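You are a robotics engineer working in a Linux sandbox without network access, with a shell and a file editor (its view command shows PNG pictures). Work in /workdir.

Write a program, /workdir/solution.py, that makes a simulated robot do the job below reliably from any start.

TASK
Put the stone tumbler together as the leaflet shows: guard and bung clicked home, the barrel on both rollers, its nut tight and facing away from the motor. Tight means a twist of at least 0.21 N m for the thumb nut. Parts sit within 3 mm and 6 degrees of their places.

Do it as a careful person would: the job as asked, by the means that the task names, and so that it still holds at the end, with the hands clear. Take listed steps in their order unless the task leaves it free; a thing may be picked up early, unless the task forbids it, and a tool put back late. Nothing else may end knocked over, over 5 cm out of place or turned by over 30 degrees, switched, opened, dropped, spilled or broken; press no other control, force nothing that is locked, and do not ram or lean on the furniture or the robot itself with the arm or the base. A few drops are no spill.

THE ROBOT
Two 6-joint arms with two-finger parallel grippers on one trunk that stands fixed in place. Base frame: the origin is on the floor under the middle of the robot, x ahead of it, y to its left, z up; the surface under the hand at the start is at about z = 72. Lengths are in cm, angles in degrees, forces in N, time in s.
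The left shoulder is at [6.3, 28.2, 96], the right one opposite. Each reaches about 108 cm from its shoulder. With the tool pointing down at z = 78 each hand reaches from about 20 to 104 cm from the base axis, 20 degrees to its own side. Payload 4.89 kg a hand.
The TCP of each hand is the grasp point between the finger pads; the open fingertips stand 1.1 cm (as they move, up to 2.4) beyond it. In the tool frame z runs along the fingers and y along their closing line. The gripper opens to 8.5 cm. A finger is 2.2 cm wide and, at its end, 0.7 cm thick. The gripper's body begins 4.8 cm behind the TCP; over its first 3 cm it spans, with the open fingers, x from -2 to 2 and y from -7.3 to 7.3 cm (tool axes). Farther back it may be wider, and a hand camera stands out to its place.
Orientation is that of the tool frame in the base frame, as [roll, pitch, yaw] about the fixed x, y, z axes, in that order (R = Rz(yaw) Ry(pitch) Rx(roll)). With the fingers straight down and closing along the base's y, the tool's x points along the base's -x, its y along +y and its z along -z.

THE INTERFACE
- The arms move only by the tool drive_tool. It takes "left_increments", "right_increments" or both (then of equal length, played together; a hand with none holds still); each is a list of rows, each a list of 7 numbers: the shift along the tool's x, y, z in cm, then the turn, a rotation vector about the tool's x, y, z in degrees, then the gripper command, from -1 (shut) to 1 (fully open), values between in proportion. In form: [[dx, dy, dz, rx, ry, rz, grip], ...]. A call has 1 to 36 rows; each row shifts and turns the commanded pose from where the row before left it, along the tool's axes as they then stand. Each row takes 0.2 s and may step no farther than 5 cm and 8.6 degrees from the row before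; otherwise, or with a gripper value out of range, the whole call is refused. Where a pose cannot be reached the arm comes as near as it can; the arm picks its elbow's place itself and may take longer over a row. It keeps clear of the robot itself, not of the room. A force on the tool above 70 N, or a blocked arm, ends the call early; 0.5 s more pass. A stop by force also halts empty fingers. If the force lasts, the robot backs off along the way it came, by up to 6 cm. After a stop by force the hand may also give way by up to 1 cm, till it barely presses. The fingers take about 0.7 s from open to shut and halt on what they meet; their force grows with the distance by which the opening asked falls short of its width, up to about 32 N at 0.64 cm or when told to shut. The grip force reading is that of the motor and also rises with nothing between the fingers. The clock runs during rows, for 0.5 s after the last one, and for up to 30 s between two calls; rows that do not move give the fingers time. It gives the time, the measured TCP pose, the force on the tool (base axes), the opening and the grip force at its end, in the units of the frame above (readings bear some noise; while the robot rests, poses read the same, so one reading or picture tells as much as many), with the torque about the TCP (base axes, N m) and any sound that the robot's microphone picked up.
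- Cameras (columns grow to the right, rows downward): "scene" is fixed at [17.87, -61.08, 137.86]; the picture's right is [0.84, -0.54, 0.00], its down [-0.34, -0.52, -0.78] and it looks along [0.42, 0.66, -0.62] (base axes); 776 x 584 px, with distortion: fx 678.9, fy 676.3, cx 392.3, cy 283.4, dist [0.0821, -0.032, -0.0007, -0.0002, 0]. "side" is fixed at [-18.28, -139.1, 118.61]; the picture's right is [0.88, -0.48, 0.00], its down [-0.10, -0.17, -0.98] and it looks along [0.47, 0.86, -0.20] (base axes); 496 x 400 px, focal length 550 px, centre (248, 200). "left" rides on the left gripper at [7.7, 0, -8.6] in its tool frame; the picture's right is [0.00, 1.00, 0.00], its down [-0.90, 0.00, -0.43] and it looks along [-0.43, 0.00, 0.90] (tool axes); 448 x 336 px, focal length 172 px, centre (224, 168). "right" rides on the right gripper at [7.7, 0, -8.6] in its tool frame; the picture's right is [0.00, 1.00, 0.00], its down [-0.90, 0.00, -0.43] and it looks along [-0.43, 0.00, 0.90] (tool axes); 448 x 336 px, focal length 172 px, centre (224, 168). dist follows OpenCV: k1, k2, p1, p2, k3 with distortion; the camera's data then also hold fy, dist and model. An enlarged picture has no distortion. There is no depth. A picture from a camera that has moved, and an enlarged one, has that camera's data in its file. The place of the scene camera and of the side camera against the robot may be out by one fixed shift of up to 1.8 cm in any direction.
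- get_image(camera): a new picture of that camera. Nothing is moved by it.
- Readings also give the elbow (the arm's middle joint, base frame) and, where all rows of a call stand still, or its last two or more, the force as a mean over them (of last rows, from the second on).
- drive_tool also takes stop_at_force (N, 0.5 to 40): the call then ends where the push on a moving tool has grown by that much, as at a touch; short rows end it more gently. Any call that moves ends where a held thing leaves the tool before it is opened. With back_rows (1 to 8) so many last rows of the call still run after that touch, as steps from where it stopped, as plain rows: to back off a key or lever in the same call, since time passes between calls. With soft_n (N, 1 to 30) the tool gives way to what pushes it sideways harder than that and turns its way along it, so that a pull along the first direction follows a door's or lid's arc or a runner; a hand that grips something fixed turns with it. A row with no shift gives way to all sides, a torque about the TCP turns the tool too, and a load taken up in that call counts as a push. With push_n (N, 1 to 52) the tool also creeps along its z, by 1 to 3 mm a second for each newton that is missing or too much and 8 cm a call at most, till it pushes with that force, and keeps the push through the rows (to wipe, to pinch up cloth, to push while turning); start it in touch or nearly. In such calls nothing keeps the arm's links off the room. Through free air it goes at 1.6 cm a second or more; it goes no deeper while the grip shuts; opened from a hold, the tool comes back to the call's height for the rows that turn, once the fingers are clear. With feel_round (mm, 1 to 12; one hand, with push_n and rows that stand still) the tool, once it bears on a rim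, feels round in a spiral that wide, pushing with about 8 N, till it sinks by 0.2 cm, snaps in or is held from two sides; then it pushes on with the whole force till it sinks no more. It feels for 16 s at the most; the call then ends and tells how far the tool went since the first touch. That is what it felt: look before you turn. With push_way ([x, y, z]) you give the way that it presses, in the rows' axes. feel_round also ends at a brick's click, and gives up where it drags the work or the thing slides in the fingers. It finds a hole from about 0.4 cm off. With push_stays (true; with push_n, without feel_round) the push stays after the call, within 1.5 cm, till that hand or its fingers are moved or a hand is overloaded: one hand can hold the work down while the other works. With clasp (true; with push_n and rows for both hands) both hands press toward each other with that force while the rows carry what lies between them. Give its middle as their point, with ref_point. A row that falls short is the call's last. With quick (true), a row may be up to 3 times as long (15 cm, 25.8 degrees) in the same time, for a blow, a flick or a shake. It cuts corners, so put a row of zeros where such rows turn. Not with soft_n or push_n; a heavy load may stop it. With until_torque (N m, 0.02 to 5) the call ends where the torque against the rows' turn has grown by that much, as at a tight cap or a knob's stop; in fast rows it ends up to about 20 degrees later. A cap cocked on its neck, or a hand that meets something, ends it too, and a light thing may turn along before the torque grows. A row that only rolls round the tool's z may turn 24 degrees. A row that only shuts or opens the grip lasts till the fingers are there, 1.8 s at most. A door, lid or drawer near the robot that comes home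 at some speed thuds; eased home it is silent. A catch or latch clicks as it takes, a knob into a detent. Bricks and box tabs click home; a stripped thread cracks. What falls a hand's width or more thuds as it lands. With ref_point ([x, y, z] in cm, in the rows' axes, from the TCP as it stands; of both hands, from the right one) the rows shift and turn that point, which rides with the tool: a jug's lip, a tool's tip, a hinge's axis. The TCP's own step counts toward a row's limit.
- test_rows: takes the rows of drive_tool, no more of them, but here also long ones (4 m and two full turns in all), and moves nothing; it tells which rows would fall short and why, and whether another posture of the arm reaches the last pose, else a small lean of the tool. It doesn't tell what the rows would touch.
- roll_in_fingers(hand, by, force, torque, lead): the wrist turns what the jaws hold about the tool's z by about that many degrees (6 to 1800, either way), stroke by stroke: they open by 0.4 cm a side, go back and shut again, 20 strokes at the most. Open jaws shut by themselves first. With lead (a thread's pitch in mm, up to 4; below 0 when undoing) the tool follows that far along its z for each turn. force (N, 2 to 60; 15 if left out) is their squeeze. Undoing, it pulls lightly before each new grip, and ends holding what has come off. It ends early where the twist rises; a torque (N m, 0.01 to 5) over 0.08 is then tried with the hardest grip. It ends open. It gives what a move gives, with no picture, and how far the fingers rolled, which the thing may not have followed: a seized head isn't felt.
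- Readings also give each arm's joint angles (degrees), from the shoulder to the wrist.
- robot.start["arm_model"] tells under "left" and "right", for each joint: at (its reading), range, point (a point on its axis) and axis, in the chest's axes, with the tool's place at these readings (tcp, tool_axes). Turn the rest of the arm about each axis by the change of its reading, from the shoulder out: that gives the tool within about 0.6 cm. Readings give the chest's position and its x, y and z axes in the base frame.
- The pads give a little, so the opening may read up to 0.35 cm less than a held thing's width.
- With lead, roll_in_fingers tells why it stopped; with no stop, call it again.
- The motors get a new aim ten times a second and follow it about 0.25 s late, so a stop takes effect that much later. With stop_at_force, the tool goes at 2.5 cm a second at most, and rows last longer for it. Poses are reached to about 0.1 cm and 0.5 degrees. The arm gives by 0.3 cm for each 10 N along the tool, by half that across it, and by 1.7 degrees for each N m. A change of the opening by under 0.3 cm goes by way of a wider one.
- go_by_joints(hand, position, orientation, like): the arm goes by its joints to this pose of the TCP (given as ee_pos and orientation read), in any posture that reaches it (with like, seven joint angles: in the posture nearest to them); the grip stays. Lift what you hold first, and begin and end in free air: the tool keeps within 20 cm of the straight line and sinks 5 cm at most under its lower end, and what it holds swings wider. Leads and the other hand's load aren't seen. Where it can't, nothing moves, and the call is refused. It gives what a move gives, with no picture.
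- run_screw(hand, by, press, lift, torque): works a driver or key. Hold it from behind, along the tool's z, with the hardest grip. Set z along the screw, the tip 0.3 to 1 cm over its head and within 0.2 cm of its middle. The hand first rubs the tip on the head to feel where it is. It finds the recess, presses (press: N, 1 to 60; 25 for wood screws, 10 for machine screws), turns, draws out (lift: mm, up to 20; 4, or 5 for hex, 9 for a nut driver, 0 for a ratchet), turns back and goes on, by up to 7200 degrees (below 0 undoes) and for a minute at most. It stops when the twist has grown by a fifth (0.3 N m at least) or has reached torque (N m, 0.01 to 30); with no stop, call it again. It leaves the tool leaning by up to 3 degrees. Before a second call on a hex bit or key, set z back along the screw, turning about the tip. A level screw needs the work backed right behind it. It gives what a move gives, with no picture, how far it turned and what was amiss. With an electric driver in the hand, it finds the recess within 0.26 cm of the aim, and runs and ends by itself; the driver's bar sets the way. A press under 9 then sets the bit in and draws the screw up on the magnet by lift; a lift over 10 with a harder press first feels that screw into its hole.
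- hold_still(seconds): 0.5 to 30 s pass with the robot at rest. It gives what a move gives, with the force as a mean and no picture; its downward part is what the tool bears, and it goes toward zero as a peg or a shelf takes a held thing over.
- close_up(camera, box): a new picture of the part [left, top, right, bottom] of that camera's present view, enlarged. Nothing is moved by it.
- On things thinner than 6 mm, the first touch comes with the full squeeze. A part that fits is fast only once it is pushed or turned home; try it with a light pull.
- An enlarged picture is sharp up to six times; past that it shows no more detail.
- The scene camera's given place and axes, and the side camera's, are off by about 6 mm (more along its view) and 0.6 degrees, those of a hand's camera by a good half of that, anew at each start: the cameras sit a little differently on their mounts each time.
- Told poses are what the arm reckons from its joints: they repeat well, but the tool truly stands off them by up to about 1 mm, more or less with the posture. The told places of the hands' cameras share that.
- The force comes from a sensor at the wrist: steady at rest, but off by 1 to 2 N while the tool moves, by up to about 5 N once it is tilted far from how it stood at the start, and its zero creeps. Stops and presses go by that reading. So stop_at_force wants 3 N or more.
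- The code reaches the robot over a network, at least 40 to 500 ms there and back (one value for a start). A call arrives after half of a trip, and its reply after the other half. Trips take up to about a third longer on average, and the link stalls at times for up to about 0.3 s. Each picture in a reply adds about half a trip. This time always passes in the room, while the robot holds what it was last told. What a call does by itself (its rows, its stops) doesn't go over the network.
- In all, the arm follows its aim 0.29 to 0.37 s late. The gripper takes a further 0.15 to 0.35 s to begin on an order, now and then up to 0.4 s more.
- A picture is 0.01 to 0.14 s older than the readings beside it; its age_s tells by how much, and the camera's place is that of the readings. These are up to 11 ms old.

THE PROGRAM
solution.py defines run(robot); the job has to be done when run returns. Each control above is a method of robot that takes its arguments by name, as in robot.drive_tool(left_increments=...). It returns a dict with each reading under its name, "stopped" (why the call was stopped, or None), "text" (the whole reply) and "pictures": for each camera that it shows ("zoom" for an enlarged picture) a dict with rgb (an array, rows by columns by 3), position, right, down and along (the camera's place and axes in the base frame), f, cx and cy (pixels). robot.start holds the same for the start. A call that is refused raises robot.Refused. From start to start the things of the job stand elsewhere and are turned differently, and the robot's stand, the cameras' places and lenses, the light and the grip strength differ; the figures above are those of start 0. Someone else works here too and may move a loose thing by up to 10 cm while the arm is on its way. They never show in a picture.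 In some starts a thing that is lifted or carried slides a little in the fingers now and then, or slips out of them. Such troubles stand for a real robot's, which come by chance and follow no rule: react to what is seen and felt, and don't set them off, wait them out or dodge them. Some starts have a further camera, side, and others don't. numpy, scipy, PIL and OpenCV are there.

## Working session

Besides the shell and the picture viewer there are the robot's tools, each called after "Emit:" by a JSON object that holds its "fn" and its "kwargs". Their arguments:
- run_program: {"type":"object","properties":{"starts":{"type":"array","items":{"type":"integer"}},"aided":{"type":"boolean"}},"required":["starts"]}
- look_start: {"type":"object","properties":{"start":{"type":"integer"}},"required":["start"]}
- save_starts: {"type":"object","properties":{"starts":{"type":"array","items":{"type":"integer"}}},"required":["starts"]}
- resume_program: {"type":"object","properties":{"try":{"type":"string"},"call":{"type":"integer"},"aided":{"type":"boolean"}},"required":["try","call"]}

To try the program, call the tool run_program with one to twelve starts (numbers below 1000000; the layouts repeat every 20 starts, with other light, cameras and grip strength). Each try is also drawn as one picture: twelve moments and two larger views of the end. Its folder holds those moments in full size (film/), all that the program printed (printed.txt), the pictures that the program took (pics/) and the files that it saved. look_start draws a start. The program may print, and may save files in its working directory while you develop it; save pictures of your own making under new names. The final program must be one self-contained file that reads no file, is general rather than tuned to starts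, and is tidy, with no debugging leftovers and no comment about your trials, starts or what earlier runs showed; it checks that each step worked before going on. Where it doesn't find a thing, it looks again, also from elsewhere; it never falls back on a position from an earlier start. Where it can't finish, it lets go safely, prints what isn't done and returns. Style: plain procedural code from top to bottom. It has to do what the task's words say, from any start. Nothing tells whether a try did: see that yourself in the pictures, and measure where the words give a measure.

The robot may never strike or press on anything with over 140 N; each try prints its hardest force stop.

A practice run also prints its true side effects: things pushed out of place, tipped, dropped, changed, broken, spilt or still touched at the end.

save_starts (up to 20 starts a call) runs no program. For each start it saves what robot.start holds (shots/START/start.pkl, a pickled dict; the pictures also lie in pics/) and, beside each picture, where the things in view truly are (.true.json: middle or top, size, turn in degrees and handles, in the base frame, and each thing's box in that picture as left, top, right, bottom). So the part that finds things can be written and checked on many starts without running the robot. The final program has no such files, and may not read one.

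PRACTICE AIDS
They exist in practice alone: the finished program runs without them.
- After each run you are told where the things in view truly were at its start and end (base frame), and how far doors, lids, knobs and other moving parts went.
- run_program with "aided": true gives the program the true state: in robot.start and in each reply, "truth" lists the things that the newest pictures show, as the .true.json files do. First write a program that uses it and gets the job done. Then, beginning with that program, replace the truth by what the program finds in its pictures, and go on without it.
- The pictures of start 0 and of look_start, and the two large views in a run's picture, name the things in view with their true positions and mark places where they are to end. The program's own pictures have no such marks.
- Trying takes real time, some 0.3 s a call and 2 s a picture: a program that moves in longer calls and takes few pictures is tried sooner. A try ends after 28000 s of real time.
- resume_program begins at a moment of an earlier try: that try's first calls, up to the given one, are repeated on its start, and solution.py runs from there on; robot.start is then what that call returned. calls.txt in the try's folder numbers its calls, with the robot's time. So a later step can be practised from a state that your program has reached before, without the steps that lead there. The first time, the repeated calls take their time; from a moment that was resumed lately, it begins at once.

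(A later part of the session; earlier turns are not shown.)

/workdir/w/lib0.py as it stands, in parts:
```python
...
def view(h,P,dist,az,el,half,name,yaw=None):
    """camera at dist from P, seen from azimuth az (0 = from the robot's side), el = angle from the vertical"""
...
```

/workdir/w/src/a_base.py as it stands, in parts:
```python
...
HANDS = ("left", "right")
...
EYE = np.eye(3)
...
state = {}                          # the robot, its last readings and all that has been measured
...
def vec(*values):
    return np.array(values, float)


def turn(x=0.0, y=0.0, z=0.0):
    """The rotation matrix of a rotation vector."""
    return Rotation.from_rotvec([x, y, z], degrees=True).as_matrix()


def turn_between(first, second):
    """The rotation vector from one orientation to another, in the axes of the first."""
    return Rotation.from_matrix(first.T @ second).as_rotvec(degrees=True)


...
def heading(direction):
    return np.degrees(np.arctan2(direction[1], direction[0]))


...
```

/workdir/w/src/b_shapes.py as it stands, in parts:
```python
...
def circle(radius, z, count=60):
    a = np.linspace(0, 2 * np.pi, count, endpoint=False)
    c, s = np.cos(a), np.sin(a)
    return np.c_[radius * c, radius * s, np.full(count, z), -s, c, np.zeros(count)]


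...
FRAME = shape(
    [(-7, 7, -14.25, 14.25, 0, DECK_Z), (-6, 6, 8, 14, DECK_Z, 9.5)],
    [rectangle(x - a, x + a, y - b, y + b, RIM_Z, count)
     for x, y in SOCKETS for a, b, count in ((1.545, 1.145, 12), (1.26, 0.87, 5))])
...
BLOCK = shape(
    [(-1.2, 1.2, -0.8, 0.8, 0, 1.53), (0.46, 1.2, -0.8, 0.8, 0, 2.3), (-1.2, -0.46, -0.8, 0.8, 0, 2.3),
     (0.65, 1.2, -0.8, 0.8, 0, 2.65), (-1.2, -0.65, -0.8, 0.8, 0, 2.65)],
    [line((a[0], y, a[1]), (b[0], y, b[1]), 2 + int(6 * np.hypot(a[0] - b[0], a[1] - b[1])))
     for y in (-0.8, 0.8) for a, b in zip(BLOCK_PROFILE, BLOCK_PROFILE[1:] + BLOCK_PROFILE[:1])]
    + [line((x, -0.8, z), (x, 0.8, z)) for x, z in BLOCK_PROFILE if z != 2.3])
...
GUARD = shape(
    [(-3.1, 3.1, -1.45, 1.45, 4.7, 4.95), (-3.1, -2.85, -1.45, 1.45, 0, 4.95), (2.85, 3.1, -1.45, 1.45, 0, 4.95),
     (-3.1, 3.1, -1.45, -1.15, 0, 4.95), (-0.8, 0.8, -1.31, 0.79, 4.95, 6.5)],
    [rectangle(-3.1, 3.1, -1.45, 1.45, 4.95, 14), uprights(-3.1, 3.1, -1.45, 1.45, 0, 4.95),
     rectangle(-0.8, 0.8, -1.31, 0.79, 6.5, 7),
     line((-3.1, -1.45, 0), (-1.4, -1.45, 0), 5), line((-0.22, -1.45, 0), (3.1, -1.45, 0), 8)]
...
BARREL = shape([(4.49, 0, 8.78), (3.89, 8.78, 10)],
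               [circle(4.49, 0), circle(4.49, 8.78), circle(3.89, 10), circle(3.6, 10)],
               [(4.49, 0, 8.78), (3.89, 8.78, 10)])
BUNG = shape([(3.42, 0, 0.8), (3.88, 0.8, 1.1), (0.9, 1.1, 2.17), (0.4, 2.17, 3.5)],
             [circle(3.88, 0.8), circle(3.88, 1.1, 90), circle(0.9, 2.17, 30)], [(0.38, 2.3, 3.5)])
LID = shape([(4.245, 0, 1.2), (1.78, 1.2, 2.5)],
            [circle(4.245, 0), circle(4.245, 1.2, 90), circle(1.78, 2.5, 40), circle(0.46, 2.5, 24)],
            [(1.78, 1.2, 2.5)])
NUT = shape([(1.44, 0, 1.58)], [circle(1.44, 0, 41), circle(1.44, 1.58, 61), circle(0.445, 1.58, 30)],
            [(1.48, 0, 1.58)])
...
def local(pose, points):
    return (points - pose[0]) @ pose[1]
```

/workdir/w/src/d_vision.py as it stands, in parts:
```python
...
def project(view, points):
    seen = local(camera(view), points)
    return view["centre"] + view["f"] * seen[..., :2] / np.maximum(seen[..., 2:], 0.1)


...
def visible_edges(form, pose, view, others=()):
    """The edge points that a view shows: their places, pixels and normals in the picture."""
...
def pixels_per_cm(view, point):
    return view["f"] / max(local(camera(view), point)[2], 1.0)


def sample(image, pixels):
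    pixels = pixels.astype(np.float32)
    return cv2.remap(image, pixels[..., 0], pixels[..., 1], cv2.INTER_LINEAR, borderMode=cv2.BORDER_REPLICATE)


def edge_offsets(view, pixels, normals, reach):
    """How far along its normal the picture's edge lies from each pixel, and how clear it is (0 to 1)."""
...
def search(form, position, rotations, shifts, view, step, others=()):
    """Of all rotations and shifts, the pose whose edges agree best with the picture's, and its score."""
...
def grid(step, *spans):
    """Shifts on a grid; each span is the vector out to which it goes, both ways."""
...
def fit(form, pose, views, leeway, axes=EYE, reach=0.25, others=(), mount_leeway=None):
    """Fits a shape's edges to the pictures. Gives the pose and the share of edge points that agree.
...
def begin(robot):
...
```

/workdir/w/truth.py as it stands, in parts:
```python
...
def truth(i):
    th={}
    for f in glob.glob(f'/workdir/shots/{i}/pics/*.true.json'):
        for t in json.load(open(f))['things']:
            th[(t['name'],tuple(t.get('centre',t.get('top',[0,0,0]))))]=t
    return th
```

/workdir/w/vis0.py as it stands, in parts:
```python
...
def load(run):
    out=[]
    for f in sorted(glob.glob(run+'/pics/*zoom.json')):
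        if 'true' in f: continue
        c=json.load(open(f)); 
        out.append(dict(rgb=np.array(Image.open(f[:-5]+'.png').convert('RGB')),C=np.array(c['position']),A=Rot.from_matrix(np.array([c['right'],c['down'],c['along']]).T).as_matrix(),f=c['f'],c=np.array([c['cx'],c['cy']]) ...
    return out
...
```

View /workdir/w/m1.png

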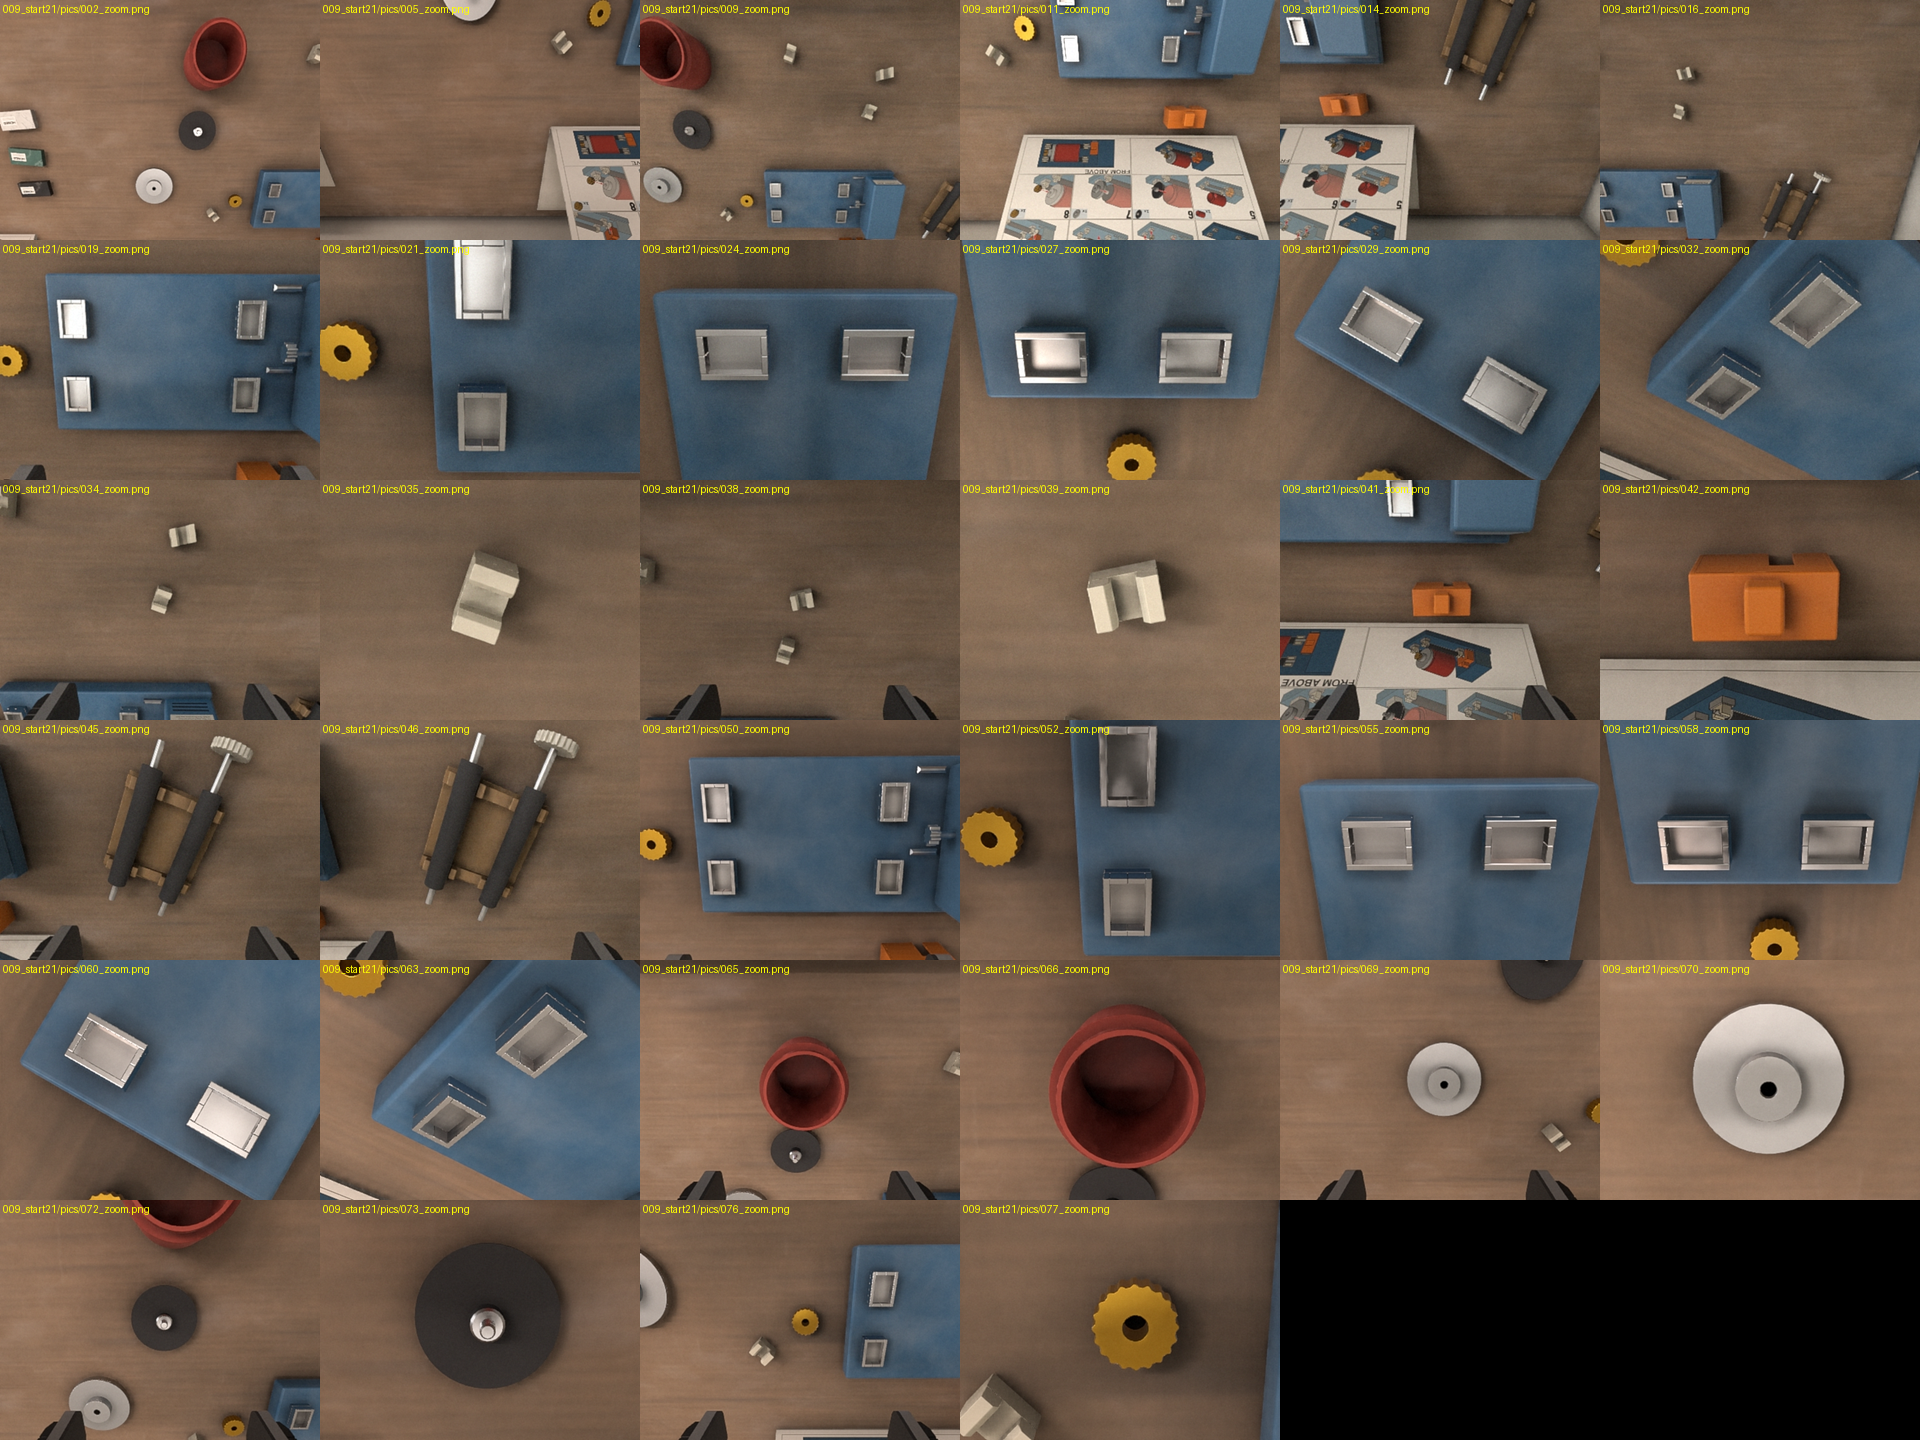

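```bash
cd /workdir && cat > w/off.py <<'EOF'
import glob, pickle, sys
for _f in sorted(glob.glob('/workdir/w/src/*.py')): exec(compile(open(_f).read(),_f,'exec'))
from PIL import Image
np.set_printoptions(precision=3,suppress=True,linewidth=200)
def revive(v):
    v['tones']=cv2.GaussianBlur(np.sqrt(v['rgb'].astype(np.float32)/255),(0,0),0.9); return v
def overlay(items,view,others=()):
    im=cv2.resize(view['rgb'],None,fx=1.5,fy=1.5,interpolation=cv2.INTER_CUBIC)
    for form,pose in items:
        pts,px,n=visible_edges(form,pose,view,others)
        if not len(px): continue
        off,cl=edge_offsets(view,px,n,4)
        for q,o,c in zip(px,off,cl):
            cv2.circle(im,tuple(np.round(((q+.5)*1.5-.5)*8).astype(int)),10,(0,255,0) if c>.3 and abs(o)<1.2 else (255,0,255),-1,cv2.LINE_AA,3)
    return im
def sheet(ims,out,cols=4,w=480):
    ims=[cv2.resize(i,(w,w*3//4),interpolation=cv2.INTER_AREA) for i in ims]
    while len(ims)%cols: ims.append(ims[0]*0)
    Image.fromarray(np.vstack([np.hstack(ims[i:i+cols]) for i in range(0,len(ims),cols)])).save(out)
EOF
cat > w/t1.py <<'EOF'
exec(open('/workdir/w/off.py').read())
import time
D=pickle.load(open(sys.argv[1]+'/data.pkl','rb'))
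state['mount_error']={h:(np.zeros(3),EYE) for h in HANDS}
f=[t for t in D['truth'] if t['name']=='tumbler frame'][0]['centre']; O=vec(f[0],f[1],72)
for hand in HANDS:
    t0=time.time()
    V=[revive(v) for v in D['cal'][hand]]
    pose=(O+[.5,-.4,0],EYE)
    pose,s=search(FRAME,pose[0],[turn(z=a) for a in (-2,0,2)],grid(.15,vec(2,0,0),vec(0,2,0)),V[0],.15)
    pose,q=fit(FRAME,pose,V[:1],[1,1,1,0,0,3],reach=.3); print(pose[0]-O,s,q)
    for v in V:
        p,s=search(FRAME,pose[0],[pose[1]],grid(.1,vec(1.5,0,0),vec(0,1.5,0)),v,.1)
        p,q=fit(FRAME,p,[v],[1,1,1,.5,.5,1],reach=.2); print('  ',p[0]-O,round(s,2),round(q,2))
        pts,px,n=visible_edges(FRAME,p,v); v['marks']=local(p,pts),px
    from scipy.optimize import least_squares
    def res(x):
        state['mount_error'][hand]=(x[:3],turn(*x[3:6]))
        return np.concatenate([((project(v,pose[0]+x[6:9]+v['marks'][0]@(turn(z=x[9])@pose[1]).T)-v['marks'][1])/pixels_per_cm(v,pose[0])).ravel() for v in V]+[x[:6]*.1])
    x=least_squares(res,np.zeros(10)).x; print(x, np.std(res(x)))
    pose=pose[0]+x[6:9],turn(z=x[9])@pose[1]
    pose,q=fit(FRAME,pose,V,[1,1,1,0,0,3],reach=.2,mount_leeway=[.5]*3+[.5]*3)
    print(hand,pose[0]-O,turn_between(EYE,pose[1]),q,state['mount_error'][hand][0],turn_between(EYE,state['mount_error'][hand][1]),time.time()-t0)
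    for v in V:
        p,q=fit(FRAME,pose,[v],[1,1,1,0,0,0],reach=.2); print('  ',p[0]-O,round(q,2))
forms={'bearing block':BLOCK,'gear guard':GUARD,'tumbler barrel':BARREL,'barrel lid':LID,'rubber bung':BUNG,'thumb nut':NUT}
for t,a,b in D['near']:
    if t['name'] not in forms: continue
    F=forms[t['name']]; c=vec(*t['centre'][:2],72); t0=time.time()
    rots=[turn(z=a) for a in range(0,360 if F is GUARD else 180,6)] if F in (BLOCK,GUARD) else [EYE]
    for v in (a,b):
        revive(v)
        p,s=search(F,c+[.3,.2,0],rots,grid(.1,vec(.7,0,0),vec(0,.7,0)),v,.1)
        p,q=fit(F,p,[v],[1,1,.1,0,0,5 if len(rots)>1 else 0])
        print(t['name'],p[0]-c,round(heading(p[1][:,0])-90,1),t['yaw'],round(s,2),round(q,2),round(time.time()-t0,2))
EOF
python3 w/t1.py runs/009_start21
```

```text
[-0.193  0.058  0.429] 0.67665293709018 0.9411764705882353
   [-0.192  0.06   0.434] 0.82 0.94
   [-0.304  0.062  0.423] 0.77 0.98
   [-0.002 -0.365  0.349] 0.56 0.96
   [0.129 0.303 0.34 ] 0.62 0.98
   [0.094 0.089 0.505] 0.7 0.96
   [-0.362 -0.219  0.191] 0.62 1.0
[-0.117  0.25   0.482  0.329  0.102 -0.338  0.185 -0.092 -0.415  0.347] 0.011146665922618799
left [-0.013 -0.038  0.017] [0.    0.    0.098] 0.9574468085106383 [-0.103  0.271  0.473] [ 0.375  0.059 -0.34 ] 0.3242149353027344
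   [-0.017 -0.049  0.029] 0.93
   [-0.001 -0.042 -0.009] 0.99
   [-0.015 -0.037  0.006] 0.93
   [-0.018 -0.036  0.003] 0.99
   [-0.    -0.04   0.039] 0.96
   [ 0.01  -0.006 -0.025] 1.0
[-0.     0.43   0.419] 0.7068998294488162 0.9963235294117647
   [-0.     0.436  0.432] 0.87 0.99
   [-0.048  0.323  0.452] 0.74 0.96
   [-0.326 -0.025  0.449] 0.69 0.98
   [0.296 0.007 0.442] 0.68 0.99
   [0.412 0.038 0.466] 0.74 0.97
   [-0.416  0.204  0.367] 0.7 1.0
[-0.178 -0.143  0.321 -0.039 -0.456 -0.316 -0.049 -0.435 -0.323  0.241] 0.012478915696826692
right [-0.049 -0.003  0.105] [0.    0.    0.384] 0.9621848739495799 [-0.154 -0.142  0.318] [-0.037 -0.515 -0.286] 0.2636713981628418
   [-0.05  -0.011  0.081] 0.99
   [-0.049  0.006  0.106] 0.96
   [-0.042 -0.011  0.101] 0.98
   [-0.062 -0.011  0.095] 0.99
   [-0.015 -0.011  0.179] 0.97
   [-0.058 -0.006  0.117] 1.0
bearing block [-0.018 -0.036  0.005] 71.4 71.0 0.69 0.77 0.08
bearing block [-0.02  -0.017 -0.004] 70.6 71.0 0.47 0.92 0.16
bearing block [-0.031  0.062  0.005] 11.6 -168.0 0.68 0.88 0.08
bearing block [-0.021  0.061  0.003] 11.7 -168.0 0.47 0.98 0.16
gear guard [-0.013 -0.003  0.005] -179.0 -179.0 0.73 0.92 0.11
gear guard [-0.006  0.015  0.012] -178.9 -179.0 0.56 0.89 0.22
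tumbler barrel [ 0.028  0.035 -0.017] -90.0 -172.0 0.74 0.95 0.02
tumbler barrel [ 0.027  0.032 -0.02 ] -90.0 -172.0 0.65 0.97 0.04
barrel lid [0.065 0.04  0.019] -90.0 -114.0 0.85 0.84 0.02
barrel lid [0.051 0.037 0.024] -90.0 -114.0 0.71 0.89 0.04
rubber bung [-0.014  0.017  0.002] -90.0 87.0 0.68 0.9 0.02
rubber bung [-0.014  0.009  0.011] -90.0 87.0 0.55 0.9 0.04
thumb nut [-0.004  0.097  0.004] -90.0 143.0 0.79 0.89 0.02
thumb nut [-0.006  0.083 -0.001] -90.0 143.0 0.45 0.8 0.04
```

```bash
cd /workdir && cat > w/t2.py <<'EOF'
exec(open('/workdir/w/off.py').read())
sys.path.insert(0,'w'); from truth import truth
class R: pass
rows={}
ims=[]
for i in range(20):
    r=R(); r.start=pickle.load(open(f'shots/{i}/start.pkl','rb')); begin(r)
    th=truth(i)
    if i<3: print(state['mount']['left'][0],state['mount']['right'][0],turn_between(EYE,state['mount']['left'][1]))
    for h in HANDS:
        v=state['wide_view'][h]; L=np.log(cv2.GaussianBlur(v['rgb'].astype(np.float32),(0,0),.7)+4)
        F=np.dstack([L[...,0]-L[...,1],L[...,1]-L[...,2],L[...,1]])
        T=np.median(F[:150,60:390].reshape(-1,3),0); rows.setdefault('table',[]).append(T)
        G=(F-T)[:110,60:390].reshape(-1,3); rows.setdefault('table lo',[]).append(np.percentile(G,5,axis=0)); rows.setdefault('table hi',[]).append(np.percentile(G,95,axis=0))
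        for (n,c),t in th.items():
            o={'bearing block':(0,0,1),'gear guard':(0,0,2),'tumbler barrel':(-4,0,2),'barrel lid':(-3,0,0),'rubber bung':(-2.5,0,-.6),'thumb nut':(-1,0,.5),'tumbler frame':(0,-3,-1.7),'plain roller':(0,0,1),'roller cradle':(0,0,-.7)}.get(n)
            if o is None: continue
            P=vec(*c)+o
            u=project(v,P)
            if 20<u[0]<428 and 5<u[1]<190: rows.setdefault(n,[]).append(sample(F,u[None,None])[0,0]-T)
    ims.append(state['wide_view']['right' if i%2 else 'left']['rgb'])
for n,r in rows.items():
    r=np.array(r); print(f'{n:16s}',len(r),'min',r.min(0),'p15',np.percentile(r,15,axis=0),'med',np.median(r,0),'max',r.max(0))
sheet(ims,'w/m1.png',5,380)
EOF
python3 w/t2.py
```

```text
[ 7.64  -0.087 -8.65 ] [ 7.71  -0.105 -8.64 ] [-20.025 -19.958  88.432]
[ 7.75 -0.01 -8.63] [ 7.79  0.04 -8.64] [-19.998 -19.827  88.385]
[ 7.66 -0.08 -8.63] [ 7.68 -0.09 -8.65] [-20.005 -20.032  88.406]
table            40 min [0.147 0.132 4.37 ] p15 [0.186 0.188 4.565] med [0.221 0.222 4.756] max [0.273 0.284 5.074]
table lo         40 min [-0.486 -0.39  -0.749] p15 [-0.384 -0.335 -0.546] med [-0.151 -0.163 -0.291] max [-0.014 -0.022 -0.082]
table hi         40 min [0.01  0.014 0.087] p15 [0.016 0.017 0.122] med [0.02  0.023 0.226] max [0.64  0.113 0.584]
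bearing block    106 min [-0.407 -0.338 -0.324] p15 [-0.126 -0.074 -0.01 ] med [-0.111 -0.056  0.173] max [-0.012  0.033  0.695]
gear guard       26 min [ 0.167  0.286 -0.638] p15 [ 0.246  0.413 -0.369] med [ 0.394  0.643 -0.081] max [0.596 1.094 0.28 ]
rubber bung      19 min [-0.143 -0.182 -0.753] p15 [-0.14  -0.172 -0.698] med [-0.134 -0.165 -0.63 ] max [-0.109 -0.149 -0.455]
tumbler frame    37 min [-0.507 -0.398 -0.151] p15 [-0.489 -0.387 -0.044] med [-0.46  -0.372  0.032] max [-0.358 -0.322  0.284]
barrel lid       20 min [-0.273 -0.259  0.313] p15 [-0.201 -0.195  0.375] med [-0.167 -0.166  0.6  ] max [-0.146 -0.145  0.773]
thumb nut        25 min [-0.205 -0.06  -0.349] p15 [ 0.029  0.473 -0.139] med [0.08  0.729 0.164] max [0.165 0.92  0.775]
plain roller     22 min [-0.488 -0.394 -0.859] p15 [-0.152 -0.176 -0.759] med [-0.135 -0.156 -0.615] max [ 0.035  0.109 -0.018]
roller cradle    23 min [-0.491 -0.384 -0.842] p15 [-0.14  -0.165 -0.265] med [ 0.045  0.123 -0.122] max [0.057 0.175 0.024]
tumbler barrel   15 min [ 0.36  -0.105 -0.832] p15 [ 0.533 -0.059 -0.703] med [ 0.595 -0.045 -0.609] max [ 0.688  0.001 -0.246]
```

View /workdir/w/m1.png

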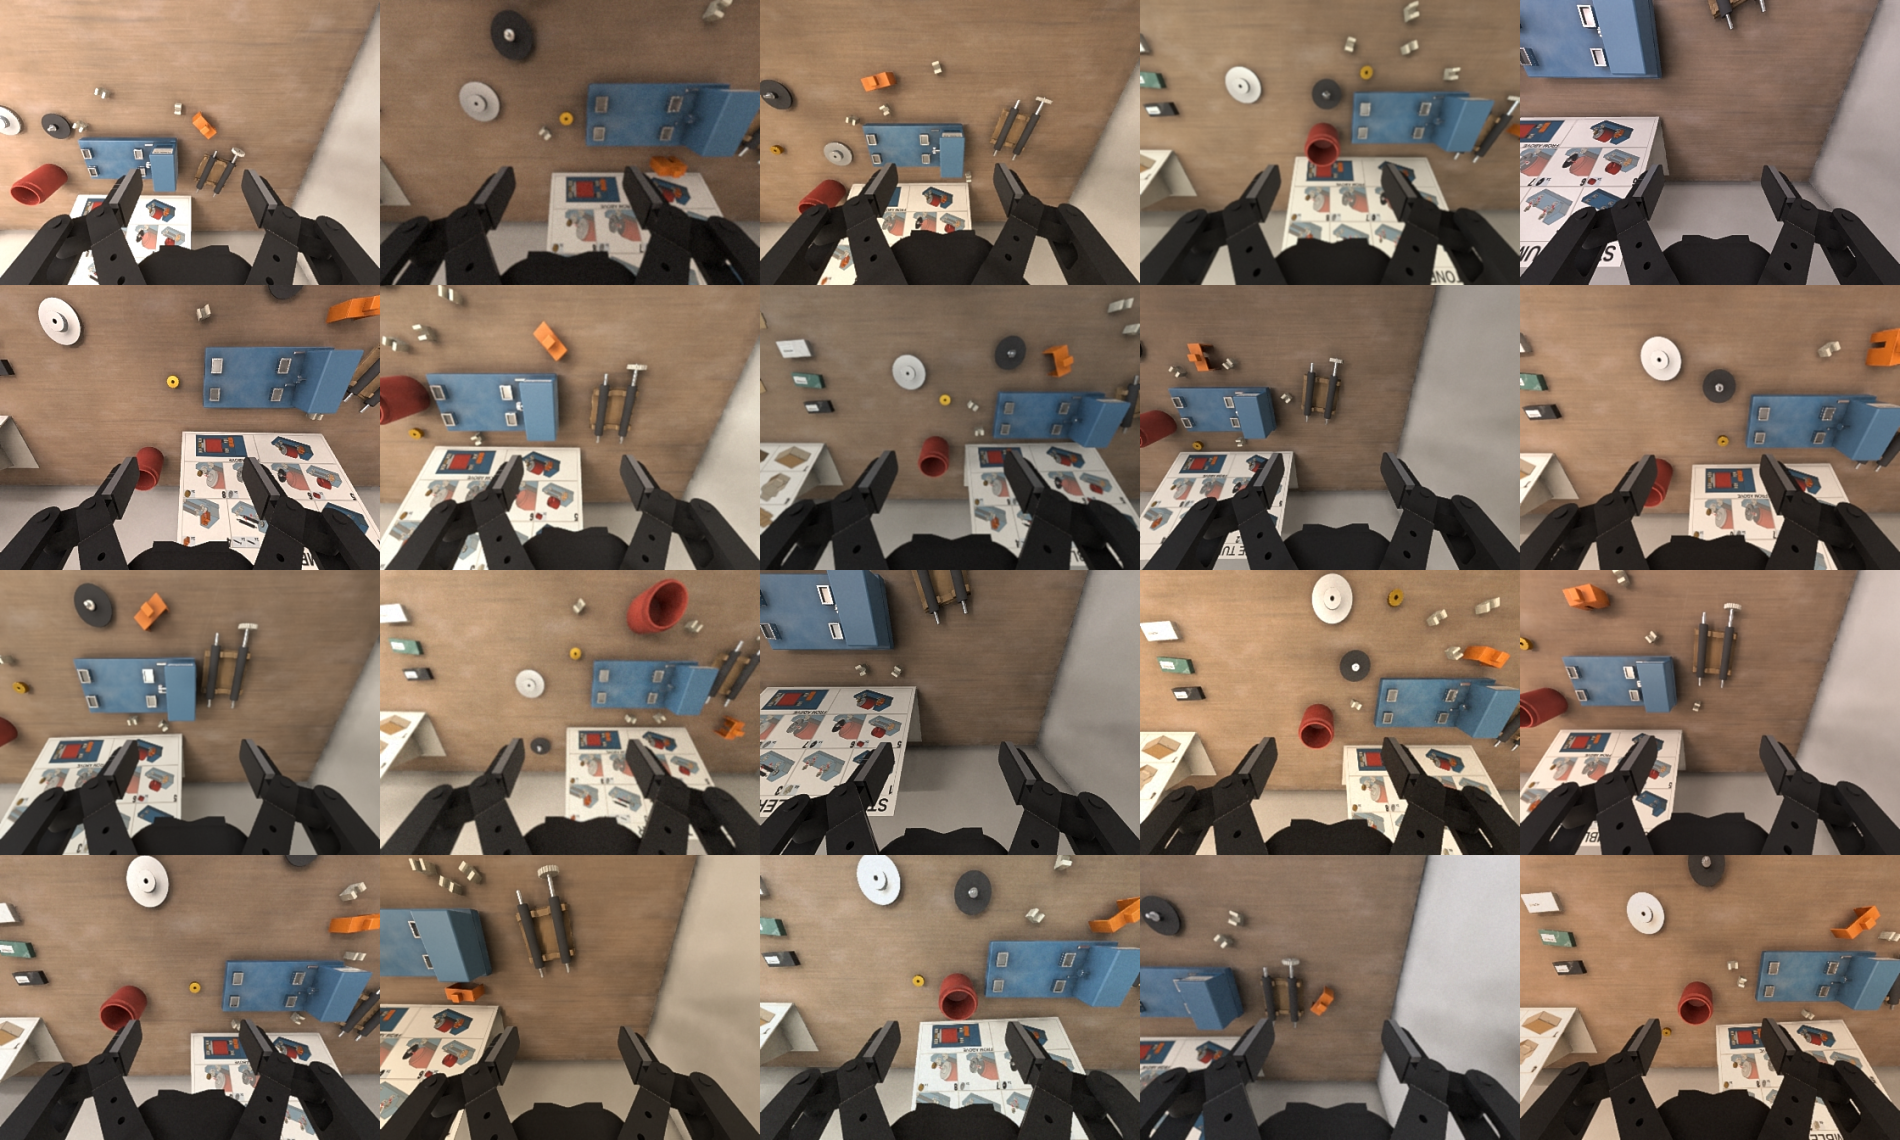

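```bash
cd /workdir; ls; ls w w/src; cat w/src/a_base.py w/src/b_shapes.py
```

```text
pics
runs
shots
solution.py
start0
w
w:
cal0_left.npy
e1.py
g1.py
g2.py
g3.py
g4.py
lib0.py
m1.png
m2.png
montage.py
off.py
src
t1.py
t2.py
truth.py
vis0.py

w/src:
a_base.py
b_shapes.py
c_motion.py
d_vision.py
"""Builds the stone tumbler in the leaflet's order: blocks, rollers, guard, barrel, bung, lid, nut.

Lengths are in cm and angles in degrees. A pose is a pair (position, rotation matrix).
Parts are found by colour and measured by fitting their edges in the hand cameras' pictures.
"""
import warnings

import cv2
import numpy as np
from scipy.spatial.transform import Rotation

HANDS = ("left", "right")
UP = np.array([0.0, 0.0, 1.0])
EYE = np.eye(3)
DOWN = np.diag([-1.0, 1.0, -1.0])   # fingers down, camera on the robot's side

state = {}                          # the robot, its last readings and all that has been measured


class Trouble(Exception):
    """A step that cannot be finished."""


# ---------------------------------------------------------------- poses

def vec(*values):
    return np.array(values, float)


def turn(x=0.0, y=0.0, z=0.0):
    """The rotation matrix of a rotation vector."""
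    return Rotation.from_rotvec([x, y, z], degrees=True).as_matrix()


def turn_between(first, second):
    """The rotation vector from one orientation to another, in the axes of the first."""
    return Rotation.from_matrix(first.T @ second).as_rotvec(degrees=True)


def compose(outer, inner):
    return outer[0] + outer[1] @ inner[0], outer[1] @ inner[1]


def inverse(pose):
    return -pose[1].T @ pose[0], pose[1].T


def shifted(pose, by):
    return pose[0] + by, pose[1]


def heading(direction):
    return np.degrees(np.arctan2(direction[1], direction[0]))


def wrapped(angle, period=360.0):
    return (angle + period / 2) % period - period / 2


def angle_between(a, b):
    return np.degrees(np.arctan2(np.linalg.norm(np.cross(a, b)), a @ b))


# ---------------------------------------------------------------- shapes
# A shape has solids, which hide and block things, and edges, which show in pictures.
# A solid is a box (x0, x1, y0, y1, z0, z1) or a drum about z (radius, z0, z1).
# An edge is a set of rows (point, direction).

def line(a, b, count=10):
    a, b = vec(*a), vec(*b)
    steps = np.linspace(0.12, 0.88, count)[:, None]
    return np.hstack([a + steps * (b - a), np.tile((b - a) / np.linalg.norm(b - a), (count, 1))])


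def loop(corners, count=10):
    return np.vstack([line(a, b, count) for a, b in zip(corners, corners[1:] + corners[:1])])


def rectangle(x0, x1, y0, y1, z, count=10):
    return loop([(x0, y0, z), (x1, y0, z), (x1, y1, z), (x0, y1, z)], count)


def uprights(x0, x1, y0, y1, z0, z1, count=10):
    return np.vstack([line((x, y, z0), (x, y, z1), count) for x in (x0, x1) for y in (y0, y1)])


def circle(radius, z, count=60):
    a = np.linspace(0, 2 * np.pi, count, endpoint=False)
    c, s = np.cos(a), np.sin(a)
    return np.c_[radius * c, radius * s, np.full(count, z), -s, c, np.zeros(count)]


def shape(solids, edges, outlines=()):
    """Outlines are the drums whose sides count as edges."""
    return {"solids": solids, "edges": np.vstack(edges), "outlines": outlines}


# The frame's axes: from the middle of its underside, x across it and y toward the motor.
SOCKETS = [(3.2, 3.25), (-3.2, 3.25), (3.2, -11.75), (-3.2, -11.75)]
RIM_Z, SOCKET_FLOOR_Z, DECK_Z = 4.3, 3.6, 3.0
ROLLER_Y, ROLLER_Z = -4.25, 5.5
BARREL_Y, BARREL_Z = 0.75, 10.1

FRAME = shape(
    [(-7, 7, -14.25, 14.25, 0, DECK_Z), (-6, 6, 8, 14, DECK_Z, 9.5)],
    [rectangle(x - a, x + a, y - b, y + b, RIM_Z, count)
     for x, y in SOCKETS for a, b, count in ((1.545, 1.145, 12), (1.26, 0.87, 5))])

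BLOCK_PROFILE = [(-1.2, 0), (1.2, 0), (1.2, 2.65), (0.65, 2.65), (0.46, 2.3), (0.46, 1.53),
                 (-0.46, 1.53), (-0.46, 2.3), (-0.65, 2.65), (-1.2, 2.65)]
BLOCK = shape(
    [(-1.2, 1.2, -0.8, 0.8, 0, 1.53), (0.46, 1.2, -0.8, 0.8, 0, 2.3), (-1.2, -0.46, -0.8, 0.8, 0, 2.3),
     (0.65, 1.2, -0.8, 0.8, 0, 2.65), (-1.2, -0.65, -0.8, 0.8, 0, 2.65)],
    [line((a[0], y, a[1]), (b[0], y, b[1]), 2 + int(6 * np.hypot(a[0] - b[0], a[1] - b[1])))
     for y in (-0.8, 0.8) for a, b in zip(BLOCK_PROFILE, BLOCK_PROFILE[1:] + BLOCK_PROFILE[:1])]
    + [line((x, -0.8, z), (x, 0.8, z)) for x, z in BLOCK_PROFILE if z != 2.3])

# The guard is open toward +y; its wall at -y has a slot for the shaft.
GUARD = shape(
    [(-3.1, 3.1, -1.45, 1.45, 4.7, 4.95), (-3.1, -2.85, -1.45, 1.45, 0, 4.95), (2.85, 3.1, -1.45, 1.45, 0, 4.95),
     (-3.1, 3.1, -1.45, -1.15, 0, 4.95), (-0.8, 0.8, -1.31, 0.79, 4.95, 6.5)],
    [rectangle(-3.1, 3.1, -1.45, 1.45, 4.95, 14), uprights(-3.1, 3.1, -1.45, 1.45, 0, 4.95),
     rectangle(-0.8, 0.8, -1.31, 0.79, 6.5, 7),
     line((-3.1, -1.45, 0), (-1.4, -1.45, 0), 5), line((-0.22, -1.45, 0), (3.1, -1.45, 0), 8)]
    + [line((x, -1.45, 0), (x, 1.45, 0), 8) for x in (-3.1, 3.1)]
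    + [line((x, -1.45, 0), (x, -1.45, 3.2), 8) for x in (-1.4, -0.22)])

ROLLER_EDGES = [circle(1.09, 6.41, 30), circle(1.09, -6.41, 30), circle(0.38, -8.78, 12)]
PLAIN = shape([(1.1, -6.4, 6.4), (0.4, -8.8, 8.8)], ROLLER_EDGES + [circle(0.38, 8.78, 12)],
              [(1.09, -6.4, 6.4), (0.39, -8.8, -6.4), (0.39, 6.4, 8.8)])
GEARED = shape([(1.1, -6.4, 6.4), (0.4, -8.8, 11), (1.8, 10, 10.8)],
               ROLLER_EDGES + [circle(1.8, 10, 24), circle(1.8, 10.8, 24)],
               [(1.09, -6.4, 6.4), (0.39, -8.8, -6.4), (0.39, 6.4, 10)])

BARREL = shape([(4.49, 0, 8.78), (3.89, 8.78, 10)],
               [circle(4.49, 0), circle(4.49, 8.78), circle(3.89, 10), circle(3.6, 10)],
               [(4.49, 0, 8.78), (3.89, 8.78, 10)])
BUNG = shape([(3.42, 0, 0.8), (3.88, 0.8, 1.1), (0.9, 1.1, 2.17), (0.4, 2.17, 3.5)],
             [circle(3.88, 0.8), circle(3.88, 1.1, 90), circle(0.9, 2.17, 30)], [(0.38, 2.3, 3.5)])
LID = shape([(4.245, 0, 1.2), (1.78, 1.2, 2.5)],
            [circle(4.245, 0), circle(4.245, 1.2, 90), circle(1.78, 2.5, 40), circle(0.46, 2.5, 24)],
            [(1.78, 1.2, 2.5)])
NUT = shape([(1.44, 0, 1.58)], [circle(1.44, 0, 41), circle(1.44, 1.58, 61), circle(0.445, 1.58, 30)],
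            [(1.48, 0, 1.58)])


def fingertip(opening):
    """How far the fingertips stand beyond the TCP at an opening."""
    return np.sqrt(5.75 ** 2 - (opening / 2 - 0.55) ** 2) - 3.3


def finger_solids(opening):
    """Pads, their backs, knuckles and links, in the tool's axes."""
    w, tip = opening / 2, fingertip(opening)
    one = [(-1.1, 1.1, w, w + 0.7, tip - 3.8, tip), (-0.8, 0.8, w, w + 1.35, tip - 3.8, tip - 0.6),
           (-1.4, 1.4, w, w + 2.4, tip - 4.6, tip - 3.8), (-1.5, 1.5, w, w + 3.4, tip - 6, tip - 4.4),
           (-2, 2, 0, 5 + 0.6 * w, tip - 8, tip - 6), (-2, 2, 0, 6.4 + 0.3 * w, tip - 11.5, tip - 8)]
    return one + [(x0, x1, -y1, -y0, z0, z1) for x0, x1, y0, y1, z0, z1 in one]


def hidden(solids, points, eye):
    """Which of the points the solids hide from the eye."""
    margin = 0.03
    ray = eye - points
    ray = np.where(abs(ray) < 1e-9, 1e-9, ray)
    covered = np.zeros(len(points), bool)
    for solid in solids:
        if len(solid) == 6:
            a = (vec(*solid[0::2]) + margin - points) / ray
            b = (vec(*solid[1::2]) - margin - points) / ray
            enter, leave = np.minimum(a, b).max(1), np.maximum(a, b).min(1)
        else:
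            radius, z0, z1 = solid
            a, b = (z0 + margin - points[:, 2]) / ray[:, 2], (z1 - margin - points[:, 2]) / ray[:, 2]
            pace = (ray[:, :2] ** 2).sum(1)
            nearest = -(points[:, :2] * ray[:, :2]).sum(1) / pace
            miss = ((points[:, :2] + nearest[:, None] * ray[:, :2]) ** 2).sum(1)
            half = np.sqrt(np.maximum((radius - margin) ** 2 - miss, 0) / pace)
            enter = np.maximum(np.minimum(a, b), nearest - half)
            leave = np.minimum(np.maximum(a, b), nearest + half)
        covered |= np.maximum(enter, 0) < np.minimum(leave, 1)
    return covered


def distance_to(solids, points):
    """Each point's distance from the nearest solid, below zero inside."""
    nearest = np.full(len(points), np.inf)
    for solid in solids:
        if len(solid) == 6:
            gaps = np.maximum(vec(*solid[0::2]) - points, points - vec(*solid[1::2]))
        else:
            gaps = np.c_[np.hypot(points[:, 0], points[:, 1]) - solid[0],
                         np.maximum(solid[1] - points[:, 2], points[:, 2] - solid[2])]
        nearest = np.minimum(nearest, np.linalg.norm(np.maximum(gaps, 0), axis=1) + np.minimum(gaps.max(1), 0))
    return nearest


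def local(pose, points):
    return (points - pose[0]) @ pose[1]
```

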